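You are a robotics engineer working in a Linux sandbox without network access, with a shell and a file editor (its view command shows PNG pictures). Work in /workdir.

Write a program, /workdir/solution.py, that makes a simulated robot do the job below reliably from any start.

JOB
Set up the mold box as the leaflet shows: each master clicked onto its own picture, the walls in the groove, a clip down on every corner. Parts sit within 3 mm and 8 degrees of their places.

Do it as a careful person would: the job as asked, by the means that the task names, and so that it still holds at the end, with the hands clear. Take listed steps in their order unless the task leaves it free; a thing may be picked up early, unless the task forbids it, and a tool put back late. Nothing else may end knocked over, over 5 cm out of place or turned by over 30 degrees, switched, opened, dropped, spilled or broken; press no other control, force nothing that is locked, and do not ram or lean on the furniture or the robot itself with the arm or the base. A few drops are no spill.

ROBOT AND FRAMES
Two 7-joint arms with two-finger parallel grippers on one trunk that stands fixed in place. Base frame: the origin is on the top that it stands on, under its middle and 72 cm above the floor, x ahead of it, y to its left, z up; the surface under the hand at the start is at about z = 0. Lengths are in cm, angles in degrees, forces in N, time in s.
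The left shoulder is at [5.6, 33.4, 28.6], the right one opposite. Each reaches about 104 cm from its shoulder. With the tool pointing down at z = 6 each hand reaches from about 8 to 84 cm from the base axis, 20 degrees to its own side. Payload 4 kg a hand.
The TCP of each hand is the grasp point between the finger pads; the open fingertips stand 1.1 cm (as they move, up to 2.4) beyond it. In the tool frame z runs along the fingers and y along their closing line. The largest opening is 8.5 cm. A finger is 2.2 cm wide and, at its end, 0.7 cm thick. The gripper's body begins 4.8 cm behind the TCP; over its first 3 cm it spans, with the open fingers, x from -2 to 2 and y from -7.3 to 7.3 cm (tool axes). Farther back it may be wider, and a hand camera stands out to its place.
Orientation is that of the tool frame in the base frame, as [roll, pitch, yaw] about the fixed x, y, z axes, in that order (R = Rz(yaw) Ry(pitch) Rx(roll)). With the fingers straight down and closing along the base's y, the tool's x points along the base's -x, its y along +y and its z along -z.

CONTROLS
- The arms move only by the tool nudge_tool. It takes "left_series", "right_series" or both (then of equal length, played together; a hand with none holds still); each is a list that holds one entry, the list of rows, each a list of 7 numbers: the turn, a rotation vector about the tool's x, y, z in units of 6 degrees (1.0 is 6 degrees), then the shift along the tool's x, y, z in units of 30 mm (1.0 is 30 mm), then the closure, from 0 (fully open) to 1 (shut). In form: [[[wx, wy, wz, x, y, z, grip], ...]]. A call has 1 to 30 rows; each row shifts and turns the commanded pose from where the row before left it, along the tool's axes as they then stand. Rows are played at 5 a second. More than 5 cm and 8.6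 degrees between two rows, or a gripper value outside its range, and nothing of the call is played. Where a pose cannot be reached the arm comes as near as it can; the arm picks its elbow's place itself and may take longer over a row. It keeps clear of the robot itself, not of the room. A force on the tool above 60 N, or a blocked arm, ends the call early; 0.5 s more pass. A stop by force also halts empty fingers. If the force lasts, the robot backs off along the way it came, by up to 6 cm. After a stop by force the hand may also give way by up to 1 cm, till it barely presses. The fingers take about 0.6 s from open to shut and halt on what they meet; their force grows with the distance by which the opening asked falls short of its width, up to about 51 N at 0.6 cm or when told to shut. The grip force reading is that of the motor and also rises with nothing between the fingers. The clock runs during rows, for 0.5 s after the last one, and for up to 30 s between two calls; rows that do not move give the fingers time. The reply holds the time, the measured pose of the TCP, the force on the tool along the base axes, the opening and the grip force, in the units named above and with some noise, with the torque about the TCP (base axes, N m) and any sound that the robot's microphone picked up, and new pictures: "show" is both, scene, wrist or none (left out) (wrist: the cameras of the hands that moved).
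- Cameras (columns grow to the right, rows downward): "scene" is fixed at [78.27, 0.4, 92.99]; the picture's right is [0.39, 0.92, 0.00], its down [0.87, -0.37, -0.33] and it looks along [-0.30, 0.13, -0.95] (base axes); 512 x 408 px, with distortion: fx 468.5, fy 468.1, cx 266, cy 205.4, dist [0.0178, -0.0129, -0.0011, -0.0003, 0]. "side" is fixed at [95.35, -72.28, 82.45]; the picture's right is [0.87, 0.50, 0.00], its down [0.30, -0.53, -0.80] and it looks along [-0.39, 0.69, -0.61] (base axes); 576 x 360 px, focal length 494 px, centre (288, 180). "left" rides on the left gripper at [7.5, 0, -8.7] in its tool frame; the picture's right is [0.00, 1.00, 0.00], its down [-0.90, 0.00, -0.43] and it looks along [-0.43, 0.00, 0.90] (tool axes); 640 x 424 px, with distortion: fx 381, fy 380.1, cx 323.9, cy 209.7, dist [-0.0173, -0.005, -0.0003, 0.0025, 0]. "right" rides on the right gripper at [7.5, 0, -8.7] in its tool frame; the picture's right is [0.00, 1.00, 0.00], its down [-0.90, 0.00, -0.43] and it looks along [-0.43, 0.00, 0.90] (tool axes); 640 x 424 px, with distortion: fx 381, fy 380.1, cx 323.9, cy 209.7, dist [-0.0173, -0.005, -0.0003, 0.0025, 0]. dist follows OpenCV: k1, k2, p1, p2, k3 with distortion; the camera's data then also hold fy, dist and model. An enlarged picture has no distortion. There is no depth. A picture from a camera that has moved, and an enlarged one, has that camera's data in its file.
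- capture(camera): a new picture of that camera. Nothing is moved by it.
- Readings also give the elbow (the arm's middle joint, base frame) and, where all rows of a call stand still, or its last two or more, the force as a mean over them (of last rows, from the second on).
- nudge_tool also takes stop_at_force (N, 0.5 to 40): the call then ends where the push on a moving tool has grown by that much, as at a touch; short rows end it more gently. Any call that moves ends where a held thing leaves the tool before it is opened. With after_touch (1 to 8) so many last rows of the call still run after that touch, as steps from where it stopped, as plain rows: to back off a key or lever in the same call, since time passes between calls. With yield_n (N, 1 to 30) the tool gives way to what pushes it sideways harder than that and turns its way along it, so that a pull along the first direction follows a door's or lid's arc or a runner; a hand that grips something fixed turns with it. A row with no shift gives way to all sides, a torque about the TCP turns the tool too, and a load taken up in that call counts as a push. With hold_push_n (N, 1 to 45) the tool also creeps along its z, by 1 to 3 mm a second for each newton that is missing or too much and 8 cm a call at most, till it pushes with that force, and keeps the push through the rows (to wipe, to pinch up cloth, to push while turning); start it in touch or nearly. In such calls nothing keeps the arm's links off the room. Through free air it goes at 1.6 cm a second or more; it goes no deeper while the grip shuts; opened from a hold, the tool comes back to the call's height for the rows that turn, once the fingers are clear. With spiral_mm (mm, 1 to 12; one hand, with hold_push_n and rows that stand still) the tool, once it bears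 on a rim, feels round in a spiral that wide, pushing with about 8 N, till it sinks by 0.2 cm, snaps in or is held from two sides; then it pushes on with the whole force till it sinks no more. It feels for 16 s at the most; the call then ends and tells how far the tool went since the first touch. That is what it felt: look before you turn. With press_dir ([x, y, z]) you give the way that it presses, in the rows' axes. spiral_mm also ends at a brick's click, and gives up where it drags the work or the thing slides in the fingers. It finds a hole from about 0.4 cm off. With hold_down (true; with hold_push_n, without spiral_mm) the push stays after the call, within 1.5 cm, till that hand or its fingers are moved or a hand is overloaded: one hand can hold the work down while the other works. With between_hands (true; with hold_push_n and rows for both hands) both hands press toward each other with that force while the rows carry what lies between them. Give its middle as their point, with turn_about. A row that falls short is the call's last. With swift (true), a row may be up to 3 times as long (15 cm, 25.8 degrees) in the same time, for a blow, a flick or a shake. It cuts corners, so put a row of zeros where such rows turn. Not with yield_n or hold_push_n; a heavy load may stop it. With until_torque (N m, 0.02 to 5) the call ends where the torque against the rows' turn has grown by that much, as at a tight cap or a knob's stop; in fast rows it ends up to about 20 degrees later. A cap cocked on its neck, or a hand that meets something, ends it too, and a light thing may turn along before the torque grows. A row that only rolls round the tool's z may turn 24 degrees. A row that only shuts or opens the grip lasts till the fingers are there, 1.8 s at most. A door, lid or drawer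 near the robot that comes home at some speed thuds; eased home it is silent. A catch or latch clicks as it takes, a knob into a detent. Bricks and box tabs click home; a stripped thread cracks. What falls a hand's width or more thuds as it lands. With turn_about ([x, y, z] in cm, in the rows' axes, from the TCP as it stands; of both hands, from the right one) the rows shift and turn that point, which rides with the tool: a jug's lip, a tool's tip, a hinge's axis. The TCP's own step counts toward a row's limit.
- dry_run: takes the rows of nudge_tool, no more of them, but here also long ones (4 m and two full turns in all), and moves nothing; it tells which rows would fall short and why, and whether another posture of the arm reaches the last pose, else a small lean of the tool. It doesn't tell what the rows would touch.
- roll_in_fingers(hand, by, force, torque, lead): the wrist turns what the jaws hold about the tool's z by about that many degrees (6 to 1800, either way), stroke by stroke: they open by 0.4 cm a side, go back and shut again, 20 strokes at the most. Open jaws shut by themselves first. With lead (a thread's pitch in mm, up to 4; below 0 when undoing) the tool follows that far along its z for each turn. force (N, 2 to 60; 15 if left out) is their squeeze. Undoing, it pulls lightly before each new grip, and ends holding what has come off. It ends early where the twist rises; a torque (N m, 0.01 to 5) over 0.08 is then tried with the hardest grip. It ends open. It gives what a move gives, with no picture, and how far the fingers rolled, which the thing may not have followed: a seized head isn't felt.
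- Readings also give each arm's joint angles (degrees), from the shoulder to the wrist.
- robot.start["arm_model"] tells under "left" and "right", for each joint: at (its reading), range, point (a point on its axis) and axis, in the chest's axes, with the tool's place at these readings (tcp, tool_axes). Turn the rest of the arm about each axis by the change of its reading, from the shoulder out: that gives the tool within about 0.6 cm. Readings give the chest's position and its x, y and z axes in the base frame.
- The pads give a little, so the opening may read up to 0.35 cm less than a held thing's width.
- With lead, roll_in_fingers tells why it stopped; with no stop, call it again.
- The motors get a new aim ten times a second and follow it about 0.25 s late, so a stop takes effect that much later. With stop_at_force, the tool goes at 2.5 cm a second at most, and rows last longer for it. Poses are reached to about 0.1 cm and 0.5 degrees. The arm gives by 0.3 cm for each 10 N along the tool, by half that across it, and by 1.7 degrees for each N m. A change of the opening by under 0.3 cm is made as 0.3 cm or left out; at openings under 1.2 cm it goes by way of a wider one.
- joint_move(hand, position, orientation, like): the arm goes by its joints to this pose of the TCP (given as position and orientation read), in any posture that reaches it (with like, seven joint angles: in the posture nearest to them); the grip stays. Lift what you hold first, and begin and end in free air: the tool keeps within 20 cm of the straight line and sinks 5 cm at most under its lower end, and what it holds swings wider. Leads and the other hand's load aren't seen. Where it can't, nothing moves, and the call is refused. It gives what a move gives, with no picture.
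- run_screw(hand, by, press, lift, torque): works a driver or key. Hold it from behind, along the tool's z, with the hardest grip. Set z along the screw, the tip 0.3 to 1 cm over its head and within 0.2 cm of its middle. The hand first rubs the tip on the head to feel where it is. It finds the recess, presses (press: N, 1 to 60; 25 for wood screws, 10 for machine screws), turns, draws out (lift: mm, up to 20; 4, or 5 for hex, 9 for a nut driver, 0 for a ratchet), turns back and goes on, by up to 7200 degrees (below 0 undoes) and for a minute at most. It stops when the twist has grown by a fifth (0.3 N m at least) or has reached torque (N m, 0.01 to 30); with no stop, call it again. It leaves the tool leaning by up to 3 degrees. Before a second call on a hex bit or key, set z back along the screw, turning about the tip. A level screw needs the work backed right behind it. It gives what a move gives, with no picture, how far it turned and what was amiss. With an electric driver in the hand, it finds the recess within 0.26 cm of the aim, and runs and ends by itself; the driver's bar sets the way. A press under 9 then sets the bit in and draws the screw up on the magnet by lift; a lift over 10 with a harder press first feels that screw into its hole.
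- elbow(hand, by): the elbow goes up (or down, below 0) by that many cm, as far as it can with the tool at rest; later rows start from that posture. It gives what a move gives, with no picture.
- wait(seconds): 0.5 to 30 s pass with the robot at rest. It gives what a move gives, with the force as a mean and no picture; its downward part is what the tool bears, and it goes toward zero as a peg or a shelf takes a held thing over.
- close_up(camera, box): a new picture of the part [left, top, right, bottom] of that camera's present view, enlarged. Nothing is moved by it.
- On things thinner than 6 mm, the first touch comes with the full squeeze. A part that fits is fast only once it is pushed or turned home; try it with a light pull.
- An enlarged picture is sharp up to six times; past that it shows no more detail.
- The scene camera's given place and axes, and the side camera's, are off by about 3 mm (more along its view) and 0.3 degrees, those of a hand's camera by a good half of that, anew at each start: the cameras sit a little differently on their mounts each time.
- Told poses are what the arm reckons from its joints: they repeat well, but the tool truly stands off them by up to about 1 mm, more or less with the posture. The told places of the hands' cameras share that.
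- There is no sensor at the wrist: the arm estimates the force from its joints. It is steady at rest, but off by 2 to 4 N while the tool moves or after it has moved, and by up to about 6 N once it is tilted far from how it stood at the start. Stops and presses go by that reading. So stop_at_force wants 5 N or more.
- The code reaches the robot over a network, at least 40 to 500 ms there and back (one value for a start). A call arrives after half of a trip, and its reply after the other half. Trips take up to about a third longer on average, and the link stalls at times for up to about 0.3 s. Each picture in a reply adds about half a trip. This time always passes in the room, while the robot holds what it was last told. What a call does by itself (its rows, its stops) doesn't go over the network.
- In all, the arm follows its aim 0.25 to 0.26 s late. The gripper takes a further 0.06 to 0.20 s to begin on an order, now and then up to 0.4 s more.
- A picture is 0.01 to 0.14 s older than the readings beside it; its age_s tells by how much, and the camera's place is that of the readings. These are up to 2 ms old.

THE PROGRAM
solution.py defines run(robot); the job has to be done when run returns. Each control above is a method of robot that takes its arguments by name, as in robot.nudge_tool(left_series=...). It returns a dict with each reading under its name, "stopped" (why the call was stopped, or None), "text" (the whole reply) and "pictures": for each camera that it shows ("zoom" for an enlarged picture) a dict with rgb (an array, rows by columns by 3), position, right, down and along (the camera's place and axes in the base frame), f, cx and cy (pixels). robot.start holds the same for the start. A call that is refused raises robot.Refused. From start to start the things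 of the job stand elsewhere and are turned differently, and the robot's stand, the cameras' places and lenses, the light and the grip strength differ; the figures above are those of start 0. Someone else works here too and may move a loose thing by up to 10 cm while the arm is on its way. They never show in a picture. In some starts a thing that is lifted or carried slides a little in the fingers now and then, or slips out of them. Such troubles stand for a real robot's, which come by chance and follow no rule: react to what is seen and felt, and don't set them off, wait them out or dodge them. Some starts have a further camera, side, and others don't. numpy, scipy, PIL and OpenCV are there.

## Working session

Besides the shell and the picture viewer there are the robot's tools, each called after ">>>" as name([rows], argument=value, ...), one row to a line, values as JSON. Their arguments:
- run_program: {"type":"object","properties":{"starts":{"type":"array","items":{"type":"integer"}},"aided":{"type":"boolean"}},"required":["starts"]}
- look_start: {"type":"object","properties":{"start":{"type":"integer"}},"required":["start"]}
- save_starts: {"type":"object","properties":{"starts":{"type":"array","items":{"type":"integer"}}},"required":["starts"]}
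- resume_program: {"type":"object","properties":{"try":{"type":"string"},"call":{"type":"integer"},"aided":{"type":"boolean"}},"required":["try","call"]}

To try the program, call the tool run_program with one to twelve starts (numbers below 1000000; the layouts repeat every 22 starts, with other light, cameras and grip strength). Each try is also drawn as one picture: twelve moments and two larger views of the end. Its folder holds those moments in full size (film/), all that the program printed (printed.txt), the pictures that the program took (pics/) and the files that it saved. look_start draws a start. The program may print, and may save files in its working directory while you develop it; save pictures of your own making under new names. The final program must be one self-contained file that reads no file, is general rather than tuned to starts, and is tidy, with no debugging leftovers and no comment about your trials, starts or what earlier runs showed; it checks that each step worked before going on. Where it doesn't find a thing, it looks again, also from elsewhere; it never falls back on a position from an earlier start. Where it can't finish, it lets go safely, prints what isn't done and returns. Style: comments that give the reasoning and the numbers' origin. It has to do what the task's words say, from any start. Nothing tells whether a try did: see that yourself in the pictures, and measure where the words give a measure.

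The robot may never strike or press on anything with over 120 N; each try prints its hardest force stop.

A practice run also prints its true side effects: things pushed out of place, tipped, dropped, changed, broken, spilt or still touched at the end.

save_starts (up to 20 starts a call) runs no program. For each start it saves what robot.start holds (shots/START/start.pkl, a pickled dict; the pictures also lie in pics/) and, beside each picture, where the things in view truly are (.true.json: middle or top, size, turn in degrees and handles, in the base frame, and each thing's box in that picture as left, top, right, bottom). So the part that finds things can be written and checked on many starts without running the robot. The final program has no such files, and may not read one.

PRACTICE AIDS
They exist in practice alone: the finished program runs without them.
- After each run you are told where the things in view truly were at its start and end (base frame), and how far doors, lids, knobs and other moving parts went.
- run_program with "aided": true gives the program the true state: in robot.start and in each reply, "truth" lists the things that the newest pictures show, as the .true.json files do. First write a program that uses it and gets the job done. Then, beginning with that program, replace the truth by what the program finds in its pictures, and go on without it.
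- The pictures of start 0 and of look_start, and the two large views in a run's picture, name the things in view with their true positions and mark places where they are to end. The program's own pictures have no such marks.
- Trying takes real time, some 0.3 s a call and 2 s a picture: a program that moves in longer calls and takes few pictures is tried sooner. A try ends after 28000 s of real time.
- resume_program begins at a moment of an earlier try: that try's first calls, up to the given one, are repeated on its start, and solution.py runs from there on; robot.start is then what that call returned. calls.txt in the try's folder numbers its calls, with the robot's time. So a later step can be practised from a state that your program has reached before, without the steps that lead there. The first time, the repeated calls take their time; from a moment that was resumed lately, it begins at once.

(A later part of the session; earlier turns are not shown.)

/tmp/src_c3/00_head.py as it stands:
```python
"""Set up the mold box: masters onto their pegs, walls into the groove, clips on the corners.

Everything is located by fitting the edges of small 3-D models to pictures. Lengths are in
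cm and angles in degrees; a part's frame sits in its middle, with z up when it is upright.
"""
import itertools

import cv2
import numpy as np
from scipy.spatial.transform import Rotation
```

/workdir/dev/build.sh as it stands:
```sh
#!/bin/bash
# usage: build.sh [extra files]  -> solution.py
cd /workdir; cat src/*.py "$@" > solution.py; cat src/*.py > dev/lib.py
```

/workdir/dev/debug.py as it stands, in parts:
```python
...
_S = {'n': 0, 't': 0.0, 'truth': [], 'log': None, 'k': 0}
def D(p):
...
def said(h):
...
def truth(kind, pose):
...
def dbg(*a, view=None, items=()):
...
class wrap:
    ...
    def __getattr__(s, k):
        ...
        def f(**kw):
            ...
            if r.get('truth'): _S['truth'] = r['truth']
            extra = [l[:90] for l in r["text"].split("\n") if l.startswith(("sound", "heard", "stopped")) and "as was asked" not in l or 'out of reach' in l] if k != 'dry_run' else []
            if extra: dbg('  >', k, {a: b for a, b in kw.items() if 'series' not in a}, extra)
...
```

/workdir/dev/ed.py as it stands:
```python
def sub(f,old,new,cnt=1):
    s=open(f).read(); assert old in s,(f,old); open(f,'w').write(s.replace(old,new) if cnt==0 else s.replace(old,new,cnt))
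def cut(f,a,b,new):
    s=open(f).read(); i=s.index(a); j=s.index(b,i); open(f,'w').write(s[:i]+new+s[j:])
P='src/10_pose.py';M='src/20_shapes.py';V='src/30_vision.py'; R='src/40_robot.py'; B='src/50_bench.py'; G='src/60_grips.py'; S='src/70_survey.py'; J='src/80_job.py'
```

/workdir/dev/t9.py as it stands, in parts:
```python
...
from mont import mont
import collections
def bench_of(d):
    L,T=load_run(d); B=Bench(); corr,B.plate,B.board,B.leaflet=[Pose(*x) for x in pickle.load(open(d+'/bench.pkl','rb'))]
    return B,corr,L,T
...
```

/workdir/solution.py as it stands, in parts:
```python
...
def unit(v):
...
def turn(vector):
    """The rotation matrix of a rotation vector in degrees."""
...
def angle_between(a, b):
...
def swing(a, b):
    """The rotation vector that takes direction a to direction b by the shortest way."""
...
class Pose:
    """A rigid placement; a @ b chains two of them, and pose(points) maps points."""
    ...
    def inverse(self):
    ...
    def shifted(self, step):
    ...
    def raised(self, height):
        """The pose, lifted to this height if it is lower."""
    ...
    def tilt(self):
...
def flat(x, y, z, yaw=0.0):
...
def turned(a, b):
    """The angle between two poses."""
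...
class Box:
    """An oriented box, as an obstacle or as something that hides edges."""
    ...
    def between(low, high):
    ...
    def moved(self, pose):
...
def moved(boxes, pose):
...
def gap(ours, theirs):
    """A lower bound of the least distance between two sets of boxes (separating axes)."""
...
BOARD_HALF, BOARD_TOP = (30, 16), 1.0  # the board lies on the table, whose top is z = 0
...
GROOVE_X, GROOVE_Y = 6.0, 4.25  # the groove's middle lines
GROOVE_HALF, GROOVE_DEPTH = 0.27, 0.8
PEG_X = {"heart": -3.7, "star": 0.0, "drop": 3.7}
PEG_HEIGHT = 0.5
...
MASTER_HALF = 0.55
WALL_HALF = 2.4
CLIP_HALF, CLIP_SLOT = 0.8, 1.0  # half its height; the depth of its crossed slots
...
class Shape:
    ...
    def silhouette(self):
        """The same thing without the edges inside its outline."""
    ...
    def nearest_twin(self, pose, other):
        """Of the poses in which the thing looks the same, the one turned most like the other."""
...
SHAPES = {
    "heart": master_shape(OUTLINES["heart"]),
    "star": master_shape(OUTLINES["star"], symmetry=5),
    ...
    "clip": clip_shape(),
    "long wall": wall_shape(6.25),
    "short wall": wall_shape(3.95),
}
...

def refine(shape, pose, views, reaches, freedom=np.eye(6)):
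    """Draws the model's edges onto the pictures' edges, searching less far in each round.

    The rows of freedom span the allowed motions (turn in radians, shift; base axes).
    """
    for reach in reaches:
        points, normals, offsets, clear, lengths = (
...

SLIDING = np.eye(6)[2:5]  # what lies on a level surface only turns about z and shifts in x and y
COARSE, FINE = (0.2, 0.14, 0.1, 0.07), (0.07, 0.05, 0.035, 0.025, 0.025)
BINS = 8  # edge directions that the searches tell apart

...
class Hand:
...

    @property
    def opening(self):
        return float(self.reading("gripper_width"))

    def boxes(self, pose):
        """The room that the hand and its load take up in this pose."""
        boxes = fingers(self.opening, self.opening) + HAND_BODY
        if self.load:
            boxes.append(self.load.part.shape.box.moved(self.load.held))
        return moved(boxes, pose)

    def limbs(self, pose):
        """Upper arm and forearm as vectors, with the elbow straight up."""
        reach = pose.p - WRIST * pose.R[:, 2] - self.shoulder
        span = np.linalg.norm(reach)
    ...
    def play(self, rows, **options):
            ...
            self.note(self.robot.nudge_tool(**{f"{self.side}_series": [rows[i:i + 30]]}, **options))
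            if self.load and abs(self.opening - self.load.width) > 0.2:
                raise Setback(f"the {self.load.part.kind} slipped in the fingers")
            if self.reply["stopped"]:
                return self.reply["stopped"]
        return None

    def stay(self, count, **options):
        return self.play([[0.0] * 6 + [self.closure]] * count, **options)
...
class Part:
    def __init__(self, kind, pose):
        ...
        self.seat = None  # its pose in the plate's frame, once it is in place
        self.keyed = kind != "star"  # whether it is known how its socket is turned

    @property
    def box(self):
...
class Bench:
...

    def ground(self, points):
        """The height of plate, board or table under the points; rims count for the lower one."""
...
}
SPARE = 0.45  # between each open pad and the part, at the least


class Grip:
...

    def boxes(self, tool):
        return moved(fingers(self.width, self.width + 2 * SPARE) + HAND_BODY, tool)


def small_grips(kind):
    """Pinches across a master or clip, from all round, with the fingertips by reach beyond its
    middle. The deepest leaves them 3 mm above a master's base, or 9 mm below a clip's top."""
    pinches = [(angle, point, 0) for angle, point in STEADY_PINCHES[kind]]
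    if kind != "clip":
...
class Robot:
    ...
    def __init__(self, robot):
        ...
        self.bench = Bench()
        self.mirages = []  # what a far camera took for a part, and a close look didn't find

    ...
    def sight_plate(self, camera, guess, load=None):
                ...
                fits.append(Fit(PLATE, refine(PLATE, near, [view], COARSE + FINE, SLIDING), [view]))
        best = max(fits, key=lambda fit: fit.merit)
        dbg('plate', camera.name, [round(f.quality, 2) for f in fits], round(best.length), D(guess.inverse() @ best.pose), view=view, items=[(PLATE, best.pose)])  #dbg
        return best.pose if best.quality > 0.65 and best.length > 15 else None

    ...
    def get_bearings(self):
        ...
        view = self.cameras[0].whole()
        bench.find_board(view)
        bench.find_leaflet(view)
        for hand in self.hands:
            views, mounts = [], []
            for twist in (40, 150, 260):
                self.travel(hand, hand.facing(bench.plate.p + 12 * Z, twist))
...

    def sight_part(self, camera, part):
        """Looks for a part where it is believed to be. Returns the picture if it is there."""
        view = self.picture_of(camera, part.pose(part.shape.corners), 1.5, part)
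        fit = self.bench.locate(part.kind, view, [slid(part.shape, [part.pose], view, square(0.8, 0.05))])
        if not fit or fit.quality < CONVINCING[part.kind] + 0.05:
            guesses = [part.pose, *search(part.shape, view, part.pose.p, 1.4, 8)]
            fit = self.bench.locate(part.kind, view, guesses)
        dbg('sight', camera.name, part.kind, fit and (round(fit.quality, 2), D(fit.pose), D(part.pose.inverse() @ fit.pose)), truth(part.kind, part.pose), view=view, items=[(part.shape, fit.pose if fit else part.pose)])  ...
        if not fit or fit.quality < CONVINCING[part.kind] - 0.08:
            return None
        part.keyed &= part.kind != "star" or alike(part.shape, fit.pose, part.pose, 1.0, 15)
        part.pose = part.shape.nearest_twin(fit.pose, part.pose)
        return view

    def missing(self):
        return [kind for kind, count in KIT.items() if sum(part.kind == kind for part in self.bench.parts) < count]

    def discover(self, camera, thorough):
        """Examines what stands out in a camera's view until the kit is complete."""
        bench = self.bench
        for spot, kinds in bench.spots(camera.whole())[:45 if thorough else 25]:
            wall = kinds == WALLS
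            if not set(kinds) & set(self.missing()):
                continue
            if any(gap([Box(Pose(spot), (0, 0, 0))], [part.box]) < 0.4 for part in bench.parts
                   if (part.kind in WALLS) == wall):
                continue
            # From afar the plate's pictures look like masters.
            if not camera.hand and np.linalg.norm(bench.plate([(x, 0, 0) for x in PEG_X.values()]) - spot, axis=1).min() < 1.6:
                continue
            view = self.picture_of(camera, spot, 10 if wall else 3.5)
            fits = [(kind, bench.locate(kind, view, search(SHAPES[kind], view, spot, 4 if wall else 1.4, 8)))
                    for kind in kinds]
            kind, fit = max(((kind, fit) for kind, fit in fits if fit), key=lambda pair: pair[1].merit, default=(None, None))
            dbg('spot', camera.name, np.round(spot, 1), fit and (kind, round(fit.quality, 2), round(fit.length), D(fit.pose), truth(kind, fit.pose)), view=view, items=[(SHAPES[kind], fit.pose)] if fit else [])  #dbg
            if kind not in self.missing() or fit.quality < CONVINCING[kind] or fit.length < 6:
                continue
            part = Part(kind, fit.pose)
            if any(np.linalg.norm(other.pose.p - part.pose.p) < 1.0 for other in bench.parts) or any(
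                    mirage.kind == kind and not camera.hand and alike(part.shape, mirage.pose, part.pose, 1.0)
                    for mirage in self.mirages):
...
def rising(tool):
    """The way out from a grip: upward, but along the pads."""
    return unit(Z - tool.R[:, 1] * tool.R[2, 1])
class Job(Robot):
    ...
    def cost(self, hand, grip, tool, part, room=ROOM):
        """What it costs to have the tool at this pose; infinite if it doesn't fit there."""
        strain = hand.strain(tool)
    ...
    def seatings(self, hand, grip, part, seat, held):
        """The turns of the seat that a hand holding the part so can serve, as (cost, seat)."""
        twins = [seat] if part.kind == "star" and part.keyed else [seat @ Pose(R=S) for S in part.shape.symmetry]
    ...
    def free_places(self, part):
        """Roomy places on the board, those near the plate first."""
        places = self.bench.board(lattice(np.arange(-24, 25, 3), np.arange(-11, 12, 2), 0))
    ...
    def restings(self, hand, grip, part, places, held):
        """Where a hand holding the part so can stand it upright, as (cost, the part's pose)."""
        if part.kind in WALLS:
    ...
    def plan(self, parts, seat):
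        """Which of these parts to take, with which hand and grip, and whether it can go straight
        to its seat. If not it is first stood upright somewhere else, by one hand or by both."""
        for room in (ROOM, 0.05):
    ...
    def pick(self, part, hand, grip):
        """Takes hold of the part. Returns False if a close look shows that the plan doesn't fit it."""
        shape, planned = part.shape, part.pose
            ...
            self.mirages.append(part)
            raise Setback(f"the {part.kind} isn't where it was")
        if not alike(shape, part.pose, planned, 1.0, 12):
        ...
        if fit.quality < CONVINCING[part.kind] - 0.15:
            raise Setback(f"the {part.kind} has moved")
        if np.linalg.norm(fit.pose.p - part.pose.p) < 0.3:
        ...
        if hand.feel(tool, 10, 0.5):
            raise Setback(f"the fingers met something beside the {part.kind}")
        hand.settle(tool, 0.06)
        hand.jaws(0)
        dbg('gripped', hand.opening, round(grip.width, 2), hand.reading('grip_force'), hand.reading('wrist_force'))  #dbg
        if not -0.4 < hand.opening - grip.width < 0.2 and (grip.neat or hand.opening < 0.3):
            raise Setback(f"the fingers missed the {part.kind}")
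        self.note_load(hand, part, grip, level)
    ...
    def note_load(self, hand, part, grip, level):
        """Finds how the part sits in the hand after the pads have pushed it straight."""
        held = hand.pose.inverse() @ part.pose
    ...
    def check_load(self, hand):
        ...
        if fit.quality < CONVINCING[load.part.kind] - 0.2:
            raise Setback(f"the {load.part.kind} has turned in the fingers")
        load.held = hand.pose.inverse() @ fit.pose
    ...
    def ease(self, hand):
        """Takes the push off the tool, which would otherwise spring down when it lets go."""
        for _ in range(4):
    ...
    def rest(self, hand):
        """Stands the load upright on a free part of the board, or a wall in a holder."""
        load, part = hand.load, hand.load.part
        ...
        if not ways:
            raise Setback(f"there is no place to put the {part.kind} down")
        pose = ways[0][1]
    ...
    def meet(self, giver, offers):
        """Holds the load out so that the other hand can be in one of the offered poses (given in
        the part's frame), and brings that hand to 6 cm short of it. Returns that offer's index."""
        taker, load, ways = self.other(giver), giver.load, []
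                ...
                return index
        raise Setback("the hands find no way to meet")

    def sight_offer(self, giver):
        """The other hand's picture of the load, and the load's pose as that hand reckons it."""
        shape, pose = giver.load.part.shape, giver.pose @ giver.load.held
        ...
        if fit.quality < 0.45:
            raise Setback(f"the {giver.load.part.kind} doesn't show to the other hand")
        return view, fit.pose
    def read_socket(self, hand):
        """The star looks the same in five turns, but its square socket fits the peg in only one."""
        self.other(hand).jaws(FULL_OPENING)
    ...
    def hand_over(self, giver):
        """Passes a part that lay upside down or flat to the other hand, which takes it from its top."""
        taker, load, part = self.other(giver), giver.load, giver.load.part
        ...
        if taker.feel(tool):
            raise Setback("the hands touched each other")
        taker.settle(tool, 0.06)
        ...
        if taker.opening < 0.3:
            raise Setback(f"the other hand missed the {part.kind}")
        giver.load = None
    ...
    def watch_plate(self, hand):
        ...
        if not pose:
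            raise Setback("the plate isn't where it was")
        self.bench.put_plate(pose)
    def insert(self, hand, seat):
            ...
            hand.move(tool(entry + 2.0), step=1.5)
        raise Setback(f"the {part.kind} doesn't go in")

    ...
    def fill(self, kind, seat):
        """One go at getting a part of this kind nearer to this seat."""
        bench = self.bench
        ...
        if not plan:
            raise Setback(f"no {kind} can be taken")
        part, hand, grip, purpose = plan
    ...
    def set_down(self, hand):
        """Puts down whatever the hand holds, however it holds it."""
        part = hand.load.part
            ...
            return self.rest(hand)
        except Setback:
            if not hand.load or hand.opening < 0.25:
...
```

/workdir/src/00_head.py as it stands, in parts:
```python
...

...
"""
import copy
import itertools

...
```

```bash
cd /workdir && cat > /tmp/e.py <<'EOF'
from ed import *
cut(V,"SLIDING = np.eye(6)[2:5]","\nCOARSE, FINE","""SLIDING = motions([Z], [X, Y])  # of what lies on a level surface""")
sub(V,"""def refine(shape, pose, views, reaches, freedom=np.eye(6)):
    \"\"\"Draws the model's edges onto the pictures' edges, searching less far in each round.

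    The rows of freedom span the allowed motions (turn in radians, shift; base axes).
    \"\"\"
""","""def motions(turns, shifts):
    \"\"\"Rows (turn in radians, shift; base axes) for turning about and shifting along these axes.\"\"\"
    return np.array([[*axis, 0, 0, 0] for axis in turns] + [[0, 0, 0, *axis] for axis in shifts])


def refine(shape, pose, views, reaches, freedom=np.eye(6)):
    \"\"\"Draws the model's edges onto the pictures' edges, searching less far in each round.\"\"\"
""")
sub(B,"""        self.keyed = kind != "star"  # whether it is known how its socket is turned
""","""        self.keyed = kind != "star"  # whether it is known how its socket is turned
        self.seen_close = False
""")
sub(B,"""    def ground(self, points):""","""    @property
    def loose(self):
        return [part for part in self.parts if not part.seat]

    def missing(self):
        return [kind for kind, count in KIT.items() if sum(part.kind == kind for part in self.parts) < count]

    def note_holder(self, part):
        \"\"\"A wall that stands on the board stands in a holder, which stays there.\"\"\"
        if part.kind in WALLS and part.pose.tilt() < 10 and abs(part.pose.p[2] - BOARD_TOP - WALL_HALF) < 0.3:
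            holder = HOLDER.moved(part.pose)
            self.holders = [holder] + [other for other in self.holders if gap([holder], [other]) > 0]

    def ground(self, points):""")
sub(S,"""        best = max(fits, key=lambda fit: fit.merit)
        dbg('plate', camera.name, [round(f.quality, 2) for f in fits], round(best.length), D(guess.inverse() @ best.pose), view=view, items=[(PLATE, best.pose)])  #dbg
        return best.pose if best.quality > 0.65 and best.length > 15 else None""","""        fit = best(fits)
        dbg('plate', camera.name, [round(f.quality, 2) for f in fits], round(fit.length), D(guess.inverse() @ fit.pose), view=view, items=[(PLATE, fit.pose)])  #dbg
        return fit.pose if fit.quality > 0.65 and fit.length > 15 else None""")
s=open(S).read(); s=s[:s.index("    def sight_part(")]
s+='''    def sight_part(self, camera, part):
        """Looks for a loose part where it is believed to be. Returns the picture if it is there."""
        bench, wall = self.bench, part.kind in WALLS
        view = self.picture_of(camera, part.pose(part.shape.corners), 2.5 if wall else 1.5, part)
        kind, fit = part.kind, best(bench.fits(part.kind, view, [slid(part.shape, [part.pose], view, square(0.8, 0.05))]))
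        if wall or not fit or fit.quality < CONVINCING[kind] + 0.05:
            other_kind, other = bench.identify(WALLS if wall else [kind], view, part.pose.p, 2.8 if wall else 1.4)
            if other and (wall or not fit or other.merit > fit.merit):
                kind, fit = other_kind, other
        dbg('sight', camera.name, kind, fit and (round(fit.quality, 2), D(fit.pose), D(part.pose.inverse() @ fit.pose)), truth(part.kind, part.pose), view=view, items=[(SHAPES[kind], fit.pose if fit else part.pose)])  #dbg
        if not fit or fit.quality < CONVINCING[kind] - 0.08:
            return None
        part.kind, part.shape = kind, SHAPES[kind]
        part.keyed &= kind != "star" or alike(part.shape, fit.pose, part.pose, 1.0, 15)
        part.pose = part.shape.nearest_twin(fit.pose, part.pose)
        part.seen_close |= bool(camera.hand)
        bench.note_holder(part)
        return view

    def discover(self, camera):
        """Examines what stands out in a camera's view until the kit is complete.

        A hand's camera also checks what only the far ones have seen, and overrules them.
        """
        bench, close = self.bench, bool(camera.hand)
        for spot, kinds in bench.spots(camera.whole())[:25]:
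            wall = kinds == WALLS
            known = [part for part in bench.parts if (part.kind in WALLS) == wall
                     and gap([Box(Pose(spot), (0, 0, 0))], [part.box]) < 0.4]
            if not set(kinds) & set(bench.missing()) or any(part.seat or part.seen_close or not close for part in known):
                continue
            view = self.picture_of(camera, spot, 10 if wall else 3.5, *known[:1])
            kind, fit = bench.identify(kinds, view, spot, 4 if wall else 1.4)
            dbg('spot', camera.name, np.round(spot, 1), fit and (kind, round(fit.quality, 2), round(fit.length), D(fit.pose), truth(kind, fit.pose)), view=view, items=[(SHAPES[kind], fit.pose)] if fit else [])  #dbg
            if not fit or fit.quality < CONVINCING[kind] or fit.length < 6:
                continue
            part = Part(kind, fit.pose)
            part.seen_close = close
            # From afar a picture on the plate looks like its master.
            doubts = self.mirages + [Part(name, bench.plate @ flat(x, 0, MASTER_HALF)) for name, x in PEG_X.items()]
            if not close and any(doubt.kind == kind and alike(part.shape, doubt.pose, part.pose, 1.0) for doubt in doubts):
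                continue
            same = [other for other in bench.parts if np.linalg.norm(other.pose.p - part.pose.p) < (2.8 if wall else 1.0)
                    and (other.kind in WALLS) == wall]
            if any(other.seat or other.seen_close or not close for other in same):
                continue
            bench.parts = [other for other in bench.parts if other not in same]
            if kind in bench.missing():
                bench.parts.append(part)
                bench.note_holder(part)

    def survey(self):
        """Checks the loose parts from afar and finds the missing ones, from close by if need be."""
        bench = self.bench
        for hand in self.hands:
            self.park(hand)
        self.find_plate()
        for part in bench.loose:
            if not self.sight_part(self.cameras[0], part):
                bench.parts.remove(part)
        for camera in self.cameras:
            if bench.missing():
                self.discover(camera)
        for x, y in itertools.product((0, -22, 22), (-9, 9)):
            if bench.missing():
                hand = self.handiest(bench.board((x, y, 0)))
                self.travel(hand, self.overlook(hand, bench.board((x, y, 0)), 24, 20))
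                self.discover(hand.camera)

    def overlook(self, hand, point, height, twist):
        """A pose above the point, moved off the leaflet as far as need be."""
        for shift in range(0, 20, 2):
            pose = hand.facing(point + height * Z - shift * self.bench.leaflet.R[:, 1], twist)
            if gap(hand.boxes(pose), [LEAFLET.moved(self.bench.leaflet)]) > 2:
                break
        return pose

    def sits(self, camera, part, seat):
        """Whether a picture shows the part in this seat. Being too high shows as a shift, since
        the camera looks at a slant."""
        pose, shape = self.bench.plate @ seat, part.shape.silhouette() if part.kind in WALLS else part.shape
        view = camera.zoom(pose(shape.corners), 1.0)
        if part.kind in WALLS:
            view.blockers += [other.box for other in self.bench.parts if other.seat and other is not part]
        fit = Fit(shape, refine(shape, slid(shape, [pose], view, square(0.5, 0.05)), [view], COARSE[2:] + FINE, SLIDING), [view])
        dbg('sits', camera.name, part.kind, round(fit.quality, 2), round(fit.length), D(pose.inverse() @ fit.pose), truth(part.kind, pose), view=view, items=[(shape, fit.pose)])  #dbg
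        return fit.quality > CONVINCING[part.kind] - 0.15 and alike(shape, fit.pose, pose, 0.3, 8)
'''
open(S,'w').write(s)
sub(G,'''    def boxes(self, tool):
        return moved(fingers(self.width, self.width + 2 * SPARE) + HAND_BODY, tool)
''','''    def boxes(self, tool):
        return moved(fingers(self.width, self.width + 2 * SPARE) + HAND_BODY, tool)

    def can_stand(self, shape):
        """Whether the hand stays above the ground when it stands the part upright."""
        ground = Box.between((-99, -99, -99), (99, 99, -shape.box.half[2] - TOUCH_DOWN))
        return self.pose.R[2, 2] < -0.4 and gap(self.boxes(self.pose), [ground]) > 0.11
''')
sub(G,"SPARE = 0.45  # between each open pad and the part, at the least\n","SPARE = 0.45  # between each open pad and the part, at the least\nTOUCH_DOWN = 0.25  # a leaning fingertip may meet the ground this much before the part does\n")
EOF
PYTHONPATH=dev python /tmp/e.py && cat > src/80_job.py <<'EOF'


# -------------------------------------------------------------------------------- the job

STIFFNESS = 19.0  # N for each cm that the tool is held back from its aim
PRESS = 50  # push fits take up to 45 N, and the force is read only to a few N
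ROOM = 0.3  # kept between the hand and other things, where there is a choice
BUILDING_SITE = Box.between((-GROOVE_X - 0.6, -GROOVE_Y - 0.6, 0), (GROOVE_X + 0.6, GROOVE_Y + 0.6, 5))
MOST_GOES = 12  # for one seat; turning a part over and showing its socket take up to four


def upright(pose):
    return pose.tilt() < 8


def lean(tool):
    return angle_between(tool.R[:, 2], -Z)


def rising(tool):
    """The way out from a grip: upward, but along the pads."""
    return unit(Z - tool.R[:, 1] * tool.R[2, 1])


def takeovers(kind, boxes):
    """The grips from a part's top that keep clear of the hand that holds it, cheapest first."""
    return sorted((grip for grip in GRIPS[kind] if grip.pose.R[2, 2] < -0.99 and gap(grip.boxes(grip.pose), boxes) > 0.08),
                  key=lambda grip: grip.cost)


class Job(Robot):
    # Planning

    def cost(self, hand, grip, tool, part, room):
        """What it costs to have the tool at this pose; infinite if it doesn't fit there."""
        strain = hand.strain(tool)
        if strain == np.inf or self.bench.clearance(grip.boxes(tool) + [hand.upper_arm(tool)], part) < room:
            return np.inf
        return strain + (lean(tool) / 45) ** 2

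    def picks(self, part, suits, room):
        """The ways to take the part where it lies, as (cost, hand, grip), cheapest first."""
        ways = []
        for grip in GRIPS[part.kind]:
            up = part.pose.R[2] @ grip.pose.R
            if up[2] < -0.45 and abs(up[1]) < 0.45:  # leaning up to about 60 degrees, and 27 across the pads
                tool = part.pose @ grip.pose
                ways += [(grip.cost + hand.strain(tool) + 0.3 * hand.parked + 2 * abs(up[1]) + (lean(tool) / 45) ** 2,
                          hand, grip) for hand in self.hands if grip.cost < 2 or not upright(part.pose)]
        for cost, hand, grip in sorted(ways, key=lambda way: way[0]):
            if cost < np.inf and suits(grip) and self.cost(hand, grip, part.pose @ grip.pose, part, room) < np.inf:
                yield cost, hand, grip

    def release_pose(self, part, seat):
        return (self.bench.plate @ seat).shifted(CLIP_LEFT_TO_PRESS * (part.kind == "clip") * Z)

    def seatings(self, hand, grip, part, seat, held):
        """The turns of the seat that a hand holding the part so can serve, as (cost, seat)."""
        twins = [seat] if part.kind == "star" and part.keyed else [seat @ Pose(R=S) for S in part.shape.symmetry]
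        ways = [(self.cost(hand, grip, self.release_pose(part, twin) @ held.inverse(), part, -0.15), twin) for twin in twins]
        return sorted((way for way in ways if way[0] < np.inf), key=lambda way: way[0])

    def free_places(self, part):
        """Roomy places on the board, those near the plate first."""
        places = self.bench.board(lattice(np.arange(-24, 25, 3), np.arange(-11, 12, 2), 0))
        obstacles = self.bench.obstacles(part)
        scores = [min(gap([Box(Pose(p), (0, 0, 0))], obstacles), 5.5) - 0.03 * np.linalg.norm(p - self.bench.plate.p)
                  - 0.03 * np.linalg.norm(p - part.pose.p) for p in places]
        chosen = []
        for p in places[np.argsort(scores)[::-1]]:
            if len(chosen) < 3 and all(np.linalg.norm(p - other) > 8 for other in chosen):
                chosen.append(p)
        return chosen

    def restings(self, hand, grip, part, places, held, room):
        """Where a hand holding the part so can stand it upright, as (cost, the part's pose)."""
        if part.kind in WALLS:
            poses = [holder.pose @ HOLDER.pose.inverse() @ flat(0, 0, 0, yaw) for holder in self.bench.holders
                     if all(gap([holder], [other.box]) > 0 for other in self.bench.parts if other is not part)
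                     for yaw in (0, 180)]
        else:
            poses = [Pose(p + part.shape.box.half[2] * Z, self.bench.plate.R @ turn(yaw * Z))
                     for p in places for yaw in range(0, 360, 30)]
        ways = [(self.cost(hand, grip, pose.shifted(TOUCH_DOWN * Z) @ held.inverse(), part, room)
                 + turned(pose, self.bench.plate) / 200, pose) for pose in poses if lean(pose @ held.inverse()) < 70]
        return sorted((way for way in ways if way[0] < np.inf), key=lambda way: way[0])

    def plan(self, parts, seat=None):
        """Which of these parts to take, with which hand and grip, and whether it can go straight
        to the seat. If not it is first stood upright somewhere else, by one hand or by both."""
        for room in (ROOM, 0.05):
            ways = [(cost + more, part, hand, grip, self.release_pose(part, twin))
                    for part in parts if seat and upright(part.pose)
                    for cost, hand, grip in self.picks(part, lambda grip: grip.neat, room)
                    for more, twin in self.seatings(hand, grip, part, seat, grip.pose.inverse())[:1]]
            if way := self.first_in_reach(ways):
                return *way, "seat"
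            ways = [(cost + more, part, hand, grip, pose) for part in parts for places in [self.free_places(part)]
                    for cost, hand, grip in itertools.islice(self.picks(part, lambda grip: grip.can_stand(part.shape), room), 16)
                    for more, pose in self.restings(hand, grip, part, places, grip.pose.inverse(), room)[:1]]
            if way := self.first_in_reach(ways):
                return *way, "rest"
            ways = [(cost, part, hand, grip, part.pose) for part in parts if part.pose.tilt() > 60
                    for cost, hand, grip in itertools.islice(
                        self.picks(part, lambda grip: takeovers(part.kind, grip.boxes(grip.pose)), room), 6)]
            if way := self.first_in_reach(ways):
                return *way, "pass"
        return None

    def first_in_reach(self, ways):
        for cost, part, hand, grip, goal in sorted(ways, key=lambda way: way[0])[:10]:
            start, end = part.pose @ grip.pose, goal @ grip.pose
            self.park(self.other(hand))
            if hand.can_pass(start.raised(14), start, start.raised(14), end.raised(14), end):
                dbg('plan', part.kind, hand.side, round(cost, 2), 'grip', D(grip.pose), round(grip.width, 2), 'twists', round(hand.twist(start)), round(hand.twist(end)), 'leans', round(lean(start)), round(lean(end)))  #dbg
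                return part, hand, grip
            dbg('out of reach', hand.side, round(hand.twist(start)), round(hand.twist(end)))  #dbg
        return None

    # Taking hold

    def vantage(self, hand, part, tool):
        """A pose above the grip from which the hand's camera sees the whole part."""
        if part.kind in WALLS and upright(part.pose):  # its ends show only from the side
            poses = [tool.shifted(tool.R @ (-1, side, -11.5)) for side in (-8, 8)]
        else:
            poses = [tool.shifted(-6.5 * tool.R[:, 2]).raised(tool.p[2] + 6.5)]
        poses = [pose for pose in poses if self.bench.clearance(hand.boxes(pose), part) > 1 and hand.strain(pose) < np.inf]
        return min(poses, key=hand.strain, default=tool.shifted(6.5 * Z))

    def pick(self, part, hand, grip):
        """Takes hold of the part. Returns False if a close look shows that the plan doesn't fit it."""
        shape, planned, tool = part.shape, part.pose, part.pose @ grip.pose
        roomy = self.bench.clearance(moved(fingers(grip.width, grip.width + 4 * SPARE), tool), part) > ROOM
        opening = grip.width + (4 if roomy else 2) * SPARE + 0.1
        hand.jaws(opening)
        self.travel(hand, self.vantage(hand, part, tool))
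        far = self.sight_part(hand.camera, part)
        if not far:
            self.bench.parts.remove(part)
            self.mirages.append(part)
            raise Setback(f"the {part.kind} isn't where it was")
        if part.shape is not shape or not alike(shape, part.pose, planned, 0.8, 12):
            return False
        level, standing = abs(part.pose.R[2, 2]) > 0.999, part.kind in WALLS and upright(part.pose)
        if standing:
            shape = shape.silhouette()
            part.pose = refine(shape, slid(shape, [part.pose], far, square(0.4, 0.04)), [far], FINE, SLIDING)
            dbg('outline', round(Fit(shape, part.pose, [far]).quality, 2), D(part.pose), view=far, items=[(shape, part.pose)])  #dbg
        tool = part.pose @ grip.pose
        above = (3.0 if standing else 2.0) * rising(tool)
        hand.move(tool.shifted(above).raised(hand.pose.p[2]), tool.shifted(above))
        near = self.picture_of(hand.camera, part.pose(shape.corners), 0.8, part)
        if standing:
            pose = refine(shape, part.pose, [near], COARSE[2:] + FINE, motions([Z], [part.pose.R[:, 1]]))
        else:  # two views give the height as this arm reckons it, which may be 1 mm off the true one
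            pose = refine(shape, part.pose, [far, near], COARSE[2:] + FINE, motions([Z] if level else [X, Y, Z], [X, Y, Z]))
        dbg('near', round(Fit(shape, pose, [near]).quality, 2), D(pose), D(part.pose.inverse() @ pose), view=near, items=[(shape, pose)])  #dbg
        if Fit(shape, pose, [near]).quality < CONVINCING[part.kind] - 0.15:
            raise Setback(f"the {part.kind} has moved")
        part.pose, tool = pose, pose @ grip.pose
        hand.settle(tool.shifted(above), 0.12)
        if hand.feel(tool, 10, 0.5):
            raise Setback(f"the fingers met something beside the {part.kind}")
        hand.settle(tool, 0.06)
        hand.jaws(0)
        dbg('gripped', hand.opening, round(grip.width, 2), hand.reading('grip_force'), hand.reading('wrist_force'))  #dbg
        if not -0.4 < hand.opening - grip.width < 0.2 and (grip.neat or hand.opening < 0.3):
            hand.jaws(opening)
            raise Setback(f"the fingers missed the {part.kind}")
        self.note_load(hand, part, grip)
        hand.move(hand.pose.shifted(above), step=1.0)
        return True

    def note_load(self, hand, part, grip):
        """Finds how the part sits in the hand after the pads have pushed it straight."""
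        held = hand.pose.inverse() @ part.pose
        squared = turn(swing(held.R @ grip.pose.R[:, 1], Y)) @ held.R
        hand.load = Load(part, Pose(held.p - Y * (held.p + squared @ grip.pose.p)[1], squared), hand.opening, grip)
        if part.kind not in WALLS:
            self.check_load(hand, SLIDING)

    def check_load(self, hand, freedom=None):
        """Looks how the load sits in the fingers, and takes that into account.

        The camera tells depth poorly, so the load is allowed only the given freedom, or none
        along the fingers, unless a free fit is clearly better. A wall is seen edge-on, which
        shows only how it sits across the pads.
        """
        load, shape = hand.load, hand.load.part.shape
        view = hand.camera.zoom((hand.pose @ load.held)(shape.corners), 1.0)
        pose, (x, y, z) = hand.pose @ load.held, hand.pose.R.T

        def fitted(guess, freedom):
            return Fit(shape, refine(shape, guess, [view], COARSE[2:] + FINE, freedom), [view])

        if load.part.kind in WALLS:
            shape = shape.silhouette()
            fit = fitted(pose, motions([z], [y]))
        else:
            freedom = motions([z], [x, y]) if freedom is None else freedom
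            shifts = square(0.8, 0.05) @ freedom[1:, 3:].T @ np.eye(2) if False else square(0.8, 0.05)[:, :2] @ freedom[1:, 3:]
            fit = best([fitted(guess, freedom) for guess in (pose, slid(shape, [pose], view, shifts))])
            guesses = [fit.pose]
            if fit.quality < 0.8:
                guesses += [slid(shape, [Pose(pose.p + deeper * z, turn(angle * y) @ pose.R)], view, shifts)
                            for deeper in (0, 0.4) for angle in range(-30, 31, 10)]
            free = best([fitted(guess, np.eye(6)) for guess in guesses])
            dbg('load0', round(fit.quality, 2), round(free.quality, 2))  #dbg
            fit = free if free.quality > fit.quality + 0.06 else fit
        dbg('load', round(fit.quality, 2), D(Pose((hand.pose.inverse() @ fit.pose).p - load.held.p, (hand.pose.inverse() @ fit.pose).R @ load.held.R.T)), hand.opening, truth(load.part.kind, pose), D(fit.pose), view=view, items=[(shape, fit.pose)])  #dbg
        if fit.quality < CONVINCING[load.part.kind] - 0.2:
            raise Setback(f"the {load.part.kind} has turned in the fingers")
        load.held = hand.pose.inverse() @ fit.pose

    # Letting go

    def ease(self, hand):
        """Takes the push off the tool, which would otherwise spring down when it lets go."""
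        for _ in range(4):
            push = hand.reading("wrist_force")[2]
            if push < 6:
                break
            hand.move(hand.pose.shifted((push - 3) / STIFFNESS * Z))

    def let_go(self, hand):
        load = hand.load
        self.ease(hand)
        load.part.pose, hand.load = hand.pose @ load.held, None
        hand.jaws(hand.opening + 2 * SPARE + 0.1)
        hand.move(hand.pose.shifted(3.5 * rising(hand.pose)), step=1.5)

    def rest(self, hand):
        """Stands the load upright on a free part of the board, or a wall in a holder."""
        load, part = hand.load, hand.load.part
        ways = self.restings(hand, load.grip, part, self.free_places(part), load.held, -0.5)
        roomy = self.restings(hand, load.grip, part, self.free_places(part), load.held, ROOM)
        if not ways:
            raise Setback(f"there is no place to put the {part.kind} down")
        pose = (roomy or ways)[0][1]
        self.travel(hand, (pose @ load.held.inverse()).shifted(3 * Z))
        self.check_load(hand)
        tool = pose @ load.held.inverse()
        hand.settle(tool.shifted(2.5 * Z), 0.06 if part.kind in WALLS else 0.15)
        hand.feel(tool.shifted(-0.5 * Z), 6)
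        dbg('rested', part.kind, D(tool.inverse() @ hand.pose), truth(part.kind, pose))  #dbg
        self.let_go(hand)
        part.pose = pose

    # Both hands

    def meet(self, giver, offers):
        """Holds the load out so that the other hand can be in one of the offered poses (given in
        the part's frame), and brings that hand to 6 cm short of it. Returns that offer's index."""
        taker, load, ways = self.other(giver), giver.load, []
        middle = np.array([max(self.bench.board.p[0] + 3, 50), np.clip(self.bench.board.p[1], -8, 8), 0])
        for height, slant, yaw in itertools.product((16, 19, 24), (90, 45, 0), range(0, 360, 15)):
            R = tool_axes(yaw, -taker.outward * slant * X)
            for index, offer in enumerate(offers):
                pose = Pose(middle + height * Z, R @ offer.R.T)
                ours, theirs = pose @ load.held.inverse(), pose @ offer
                if ours.R[2, 2] < 0.2 and ours.R[1, 2] * giver.outward < 0.1:
                    ways.append((giver.strain(ours) + taker.strain(theirs) + height / 4, index, ours, theirs))
        obstacles = [OVER_ALL, LEAFLET.moved(self.bench.leaflet)]
        for cost, index, ours, theirs in sorted(ways, key=lambda way: way[0]):
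            short = theirs.shifted(-6 * theirs.R[:, 2])
            if (cost < np.inf and gap(giver.boxes(ours) + taker.boxes(short), obstacles) > 1
                    and giver.can_pass(*self.route(giver, ours)) and taker.can_pass(short)):
                dbg('meet', round(cost, 2), np.round(ours.p), round(giver.twist(ours)), round(taker.twist(theirs)), 'leans', round(lean(ours)), round(lean(theirs)))  #dbg
                self.travel(giver, ours)
                self.check_load(giver)
                self.travel(taker, short.shifted(-6 * theirs.R[:, 2]), alone=False)
                taker.move(short)
                return index
        raise Setback("the hands find no way to meet")

    def sight_offer(self, giver):
        """The other hand's picture of the load, and the load's pose as that hand reckons it."""
        shape, pose = giver.load.part.shape, giver.pose @ giver.load.held
        view = self.other(giver).camera.zoom(pose(shape.corners), 1.0)
        view.blockers += moved(fingers(giver.opening + 0.1, giver.opening + 0.1), giver.pose)
        near = slid(shape, [pose], view, square(0.8, 0.05) @ view.camera.R.T)
        fit = Fit(shape, refine(shape, near, [view], COARSE + FINE), [view])
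        dbg('offer', round(fit.quality, 2), D(pose.inverse() @ fit.pose), view=view, items=[(shape, fit.pose)])  #dbg
        if fit.quality < 0.45:
            raise Setback(f"the {giver.load.part.kind} doesn't show to the other hand")
        return view, fit.pose

    def read_socket(self, hand):
        """The star looks the same in five turns, but its square socket fits the peg in only one."""
        self.other(hand).jaws(FULL_OPENING)
        self.meet(hand, [Pose((0, 0, -1), turn(yaw * Z)) for yaw in range(0, 360, 30)])
        view, pose = self.sight_offer(hand)
        turns = [Pose(R=S) for S in hand.load.part.shape.symmetry]
        qualities = [Fit(SOCKET, refine(SOCKET, pose @ twin, [view], FINE, motions([], [X, Y, Z])), [view], 0.02).quality
                     for twin in turns]
        dbg('socket', np.round(qualities, 2), view=view, items=[(SOCKET, pose @ turns[np.argmax(qualities)])])  #dbg
        hand.load.held = hand.load.held @ turns[np.argmax(qualities)]
        hand.load.part.keyed = True
        self.withdraw(self.other(hand))

    def withdraw(self, hand):
        hand.move(hand.pose.shifted(-6 * hand.pose.R[:, 2]), step=2)
        self.park(hand)

    def hand_over(self, giver):
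        """Passes a part that lay upside down or flat to the other hand, which takes it from its top."""
        taker, load, part = self.other(giver), giver.load, giver.load.part
        grips = takeovers(part.kind, load.grip.boxes(load.grip.pose))[:6]
        taker.jaws(max(grip.width for grip in grips) + 2.0)
        grip = grips[self.meet(giver, [grip.pose for grip in grips])]
        for _ in range(2):
            tool = self.sight_offer(giver)[1] @ grip.pose
            taker.settle(tool.shifted(-2.0 * tool.R[:, 2]), 0.06)
        if taker.feel(tool):
            raise Setback("the hands touched each other")
        taker.settle(tool, 0.06)
        taker.jaws(0)
        dbg('taken', taker.opening, grip.width, D(grip.pose), taker.reading('wrist_force'))  #dbg
        if taker.opening < 0.3:
            raise Setback(f"the other hand missed the {part.kind}")
        giver.load, taker.load = None, Load(part, grip.pose.inverse(), taker.opening, grip)
        giver.jaws(load.width + 2 * SPARE)
        self.withdraw(giver)
        return taker

    # Putting in place

    def watch_plate(self, hand):
        load = hand.load and hand.load.part.shape.box.moved(hand.pose @ hand.load.held)
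        pose = self.sight_plate(hand.camera, self.bench.plate, load)
        if not pose:
            raise Setback("the plate isn't where it was")
        self.bench.put_plate(pose)

    def insert(self, hand, seat):
        """Lowers the load into its seat until it rests there, or until the fingers are in the way."""
        load, part = hand.load, hand.load.part
        # How high above its seat the part first meets what it has to slide into.
        entry = {"long wall": GROOVE_DEPTH, "short wall": 2 * WALL_HALF, "clip": CLIP_SLOT}.get(part.kind, PEG_HEIGHT)
        home = CLIP_LEFT_TO_PRESS * (part.kind == "clip")

        def tool(height, along=0.0):
            return self.bench.plate @ seat @ Pose((along, 0, height)) @ load.held.inverse()

        def height():
            return (hand.pose @ load.held).p[2] - (self.bench.plate @ seat).p[2]

        def stuck():  # a master rests 1 mm above its click, and 5 mm above it on top of its peg
            return height() > max(home + 0.15, 0.28)

        self.travel(hand, tool(entry + 2.0))
        hand.snapped = False
        # A wall may have slid lengthwise unseen; its chamfers catch the groove from 0.17 cm off.
        for along in (0, 0.25, -0.25) if part.kind in WALLS else (0, 0):
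            self.watch_plate(hand)
            self.check_load(hand)
            hand.settle(tool(entry + 1.5, along), 0.15)
            if hand.feel(tool(entry + 0.3, along)):
                break
            hand.settle(tool(entry + 0.3, along))
            hand.feel(tool(home - 0.2, along), step=0.2)
            dbg('lowered', part.kind, round(height(), 2), hand.reading('wrist_force'), hand.reading('torque'), D(tool(height()).inverse() @ hand.pose), said(hand))  #dbg
            if stuck() and part.kind in PEG_X:
                hand.stay(5, hold_push_n=12, spiral_mm=3)
                dbg('spiral', round(height(), 2), hand.reading('wrist_force'), D(tool(height()).inverse() @ hand.pose), said(hand))  #dbg
            if not stuck():
                return
            hand.move(tool(entry + 2.0, along), step=1.5)
        part.keyed = part.kind != "star"
        raise Setback(f"the {part.kind} doesn't go in")

    def press(self, hand, part, seat):
        """Pushes the part with the shut fingertips, harder and harder until it is home.

        Under a push the arm gives upward and outward, about its shoulder. Each step aims as
        much inward, and gives way to any push from the side, so the loose plate isn't dragged.
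        """
        top = (self.bench.plate @ seat)(part.shape.box.half * Z) + fingertip(0) * Z

        def push():
            return hand.reading("wrist_force")[2]

        def home():  # masters click; a clip only has to be down, to within the height's accuracy
            return hand.snapped or part.kind == "clip" and push() > 12 and hand.pose.p[2] < top[2] + 0.15

        hand.jaws(0)
        tool = Pose(top, tool_axes(yaw_and_lean(hand.pose.R)[0]))
        hand.settle(tool.shifted(1.5 * Z), 0.15)
        hand.feel(tool.shifted(-0.2 * Z))
        hand.stay(3)
        idle, arm = hand.reading("wrist_force") * (1, 1, 0), top - hand.shoulder
        inward = (arm * (1, 1, 0)) * arm[2] / (arm[:2] @ arm[:2]) - Z
        dbg('touch', np.round(hand.pose.p - top, 2), hand.reading('wrist_force'))  #dbg
        steps = []
        while not home() and push() < PRESS and len(steps) < 12:
            steps.append(min(9, PRESS + 3 - push()) / STIFFNESS * inward
                         + (hand.reading("wrist_force") * (1, 1, 0) - idle) / (2 * STIFFNESS))
            hand.move(hand.pose.shifted(steps[-1]))
        dbg('press', len(steps), np.round(hand.pose.p - top, 2), hand.reading('wrist_force'), hand.snapped)  #dbg
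        if home():
            part.seat = seat
        hand.move(hand.pose.shifted(-sum(steps)), hand.pose.shifted(3 * Z - sum(steps)), step=1.0)

    def place(self, hand, seat):
        part = hand.load.part
        self.insert(hand, seat)
        self.let_go(hand)
        if hand.snapped:
            part.seat = seat
        self.watch_plate(hand)
        if not part.seat and not self.sits(hand.camera, part, seat):
            raise Setback(f"the {part.kind} didn't stay in its place")
        if part.kind in WALLS:  # walls stand loosely in the groove
            part.seat = seat
        elif not part.seat:
            self.press(hand, part, seat)
        if not part.seat:
            raise Setback(f"the {part.kind} wasn't pressed home")
        self.bench.put_plate(self.bench.plate)
        dbg('SEATED', part.kind, truth(part.kind, part.pose))  #dbg

    def fill(self, kind, seat):
        """One go at getting a part of this kind nearer to this seat."""
        loose = self.bench.loose
        strays = [part for part in loose if gap([part.box], [BUILDING_SITE.moved(self.bench.plate)]) < 0]
        parts = [part for part in strays or loose if part.kind == kind]
        neighbours = [other for other in loose if other.kind not in WALLS and other not in parts
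                      and any(gap([part.box], [other.box]) < 3 for part in parts)]
        plan = self.plan(parts, seat) or self.plan(strays + neighbours)
        if not plan:
            raise Setback(f"no {kind} can be taken")
        part, hand, grip, purpose = plan
        if not self.pick(part, hand, grip):
            return
        if purpose == "pass":
            hand = self.hand_over(hand)
        if purpose == "seat":
            if not part.keyed:
                self.read_socket(hand)
            for _, twin in self.seatings(hand, grip, part, seat, hand.load.held)[:1]:
                return self.place(hand, twin)
        self.rest(hand)

    # Setbacks and checks

    def set_down(self, hand):
        """Puts down whatever the hand holds, however it holds it."""
        part = hand.load.part
        hand.load.width = hand.opening
        hand.move(hand.pose.shifted(3 * rising(hand.pose)), step=1.0)
        try:
            return self.rest(hand)
        except Setback:
            if not hand.load:
                raise
        hand.load.width = hand.opening
        tool = hand.pose if lean(hand.pose) < 40 else hand.facing(hand.pose.p, 160)
        tool = Pose(self.free_places(part)[0], tool.R)
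        self.travel(hand, tool.shifted(11 * Z))
        hand.feel(tool, 6)
        self.let_go(hand)
        part.keyed = part.kind != "star"

    def free_hands(self):
        """Empties and parks both hands, the empty one first since it may be in the other's way."""
        for hand in sorted(self.hands, key=lambda hand: bool(hand.load)):
            if hand.load:
                self.set_down(hand)
                self.park(hand)
            elif not hand.parked:
                self.withdraw(hand)

    def inspect(self):
        """Checks that walls and clips, which nothing locks, are still in their seats."""
        hand = self.handiest(self.bench.plate.p)
        doubted = [part for part in self.bench.parts if part.seat and part.kind not in PEG_X]
        for twist in (60, 150, 240):
            if doubted:
                self.travel(hand, self.overlook(hand, self.bench.plate.p, 18, twist))
                self.watch_plate(hand)
                doubted = [part for part in doubted if not self.sits(hand.camera, part, part.seat)]
        for part in doubted:
            part.seat = None
        if doubted:
            raise Setback(f"the {doubted[0].kind} has left its place")

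    def open_seats(self):
        return [(kind, seat) for kind, seat in SEATS
                if not any(part.seat and np.allclose(part.seat.p, seat.p) for part in self.bench.parts)]

    def work(self):
        """Fills the seats in the leaflet's order, with a fresh look round after each setback."""
        goes = collections.Counter()
        oriented = surveyed = False
        while goes[len(self.open_seats())] < MOST_GOES:
            goes[len(self.open_seats())] += 1
            try:
                if not surveyed:
                    self.free_hands()
                    oriented = oriented or self.get_bearings()
                    self.survey()
                    self.inspect()
                    surveyed = True
                if self.open_seats():
                    self.fill(*self.open_seats()[0])
                else:
                    self.inspect()
                    return self.free_hands()
            except (Setback, self.robot.Refused) as setback:
                print("Setback:", setback)
                dbg('SETBACK', setback, [(h.opening, said(h)) for h in self.hands])  #dbg
                surveyed = False
                if too_many(): break  #dbg
        self.give_up()

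    def give_up(self):
        for _ in range(3):
            with contextlib.suppress(Setback, self.robot.Refused):
                self.free_hands()
        print("Not done:", ", ".join(kind for kind, _ in self.open_seats()) or "the last check")


def run(robot):
    robot = wrap(robot)  #dbg
    Job(robot).work()
EOF
cat > /tmp/e.py <<'EOF'
from ed import *
sub(J,"square(0.8, 0.05) @ freedom[1:, 3:].T @ np.eye(2) if False else ","")
sub('src/00_head.py',"import copy","import collections\nimport contextlib\nimport copy")
sub(R,"""            if self.load and abs(self.opening - self.load.width) > 0.2:
                raise Setback(f"the {self.load.part.kind} slipped in the fingers")
""","""            if self.load and abs(self.opening - self.load.width) > 0.2:
                part = self.load.part
                part.keyed = part.kind != "star"
                if self.opening < 0.25:
                    self.load = None
                raise Setback(f"the {part.kind} slipped {'in' if self.load else 'out of'} the fingers")
""")
sub(S,"""        bench.find_board(view)
        bench.find_leaflet(view)

    def picture_of""","""        bench.find_board(view)
        bench.find_leaflet(view)
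        self.oriented = True

    def picture_of""")
sub(S,"        self.mirages = []","        self.oriented = False\n        self.mirages = []")
sub(J,"        oriented = surveyed = False\n","        surveyed = False\n")
sub(J,"                    oriented = oriented or self.get_bearings()\n","                    if not self.oriented:\n                        self.get_bearings()\n")
sub(J,"""                if not surveyed:
                    self.free_hands()
""","""                if not surveyed:
                    if self.bench.leaflet:
                        self.free_hands()
""")
open('dev/debug.py','a').write("""
def too_many():
    _S['bad'] = _S.get('bad', 0) + 1
    return _S['bad'] >= 4
""")
EOF
PYTHONPATH=dev python /tmp/e.py && dev/build.sh dev/debug.py && python -c "
import time; t=time.time()
import solution; print(time.time()-t, {k:len(v) for k,v in solution.GRIPS.items()})"; python -m pyflakes solution.py 2>&1 | head
```

```text
1.0336318016052246 {'star': 6936, 'heart': 6528, 'drop': 6528, 'long wall': 30, 'short wall': 30, 'clip': 816}
python3.13: No module named pyflakes
```

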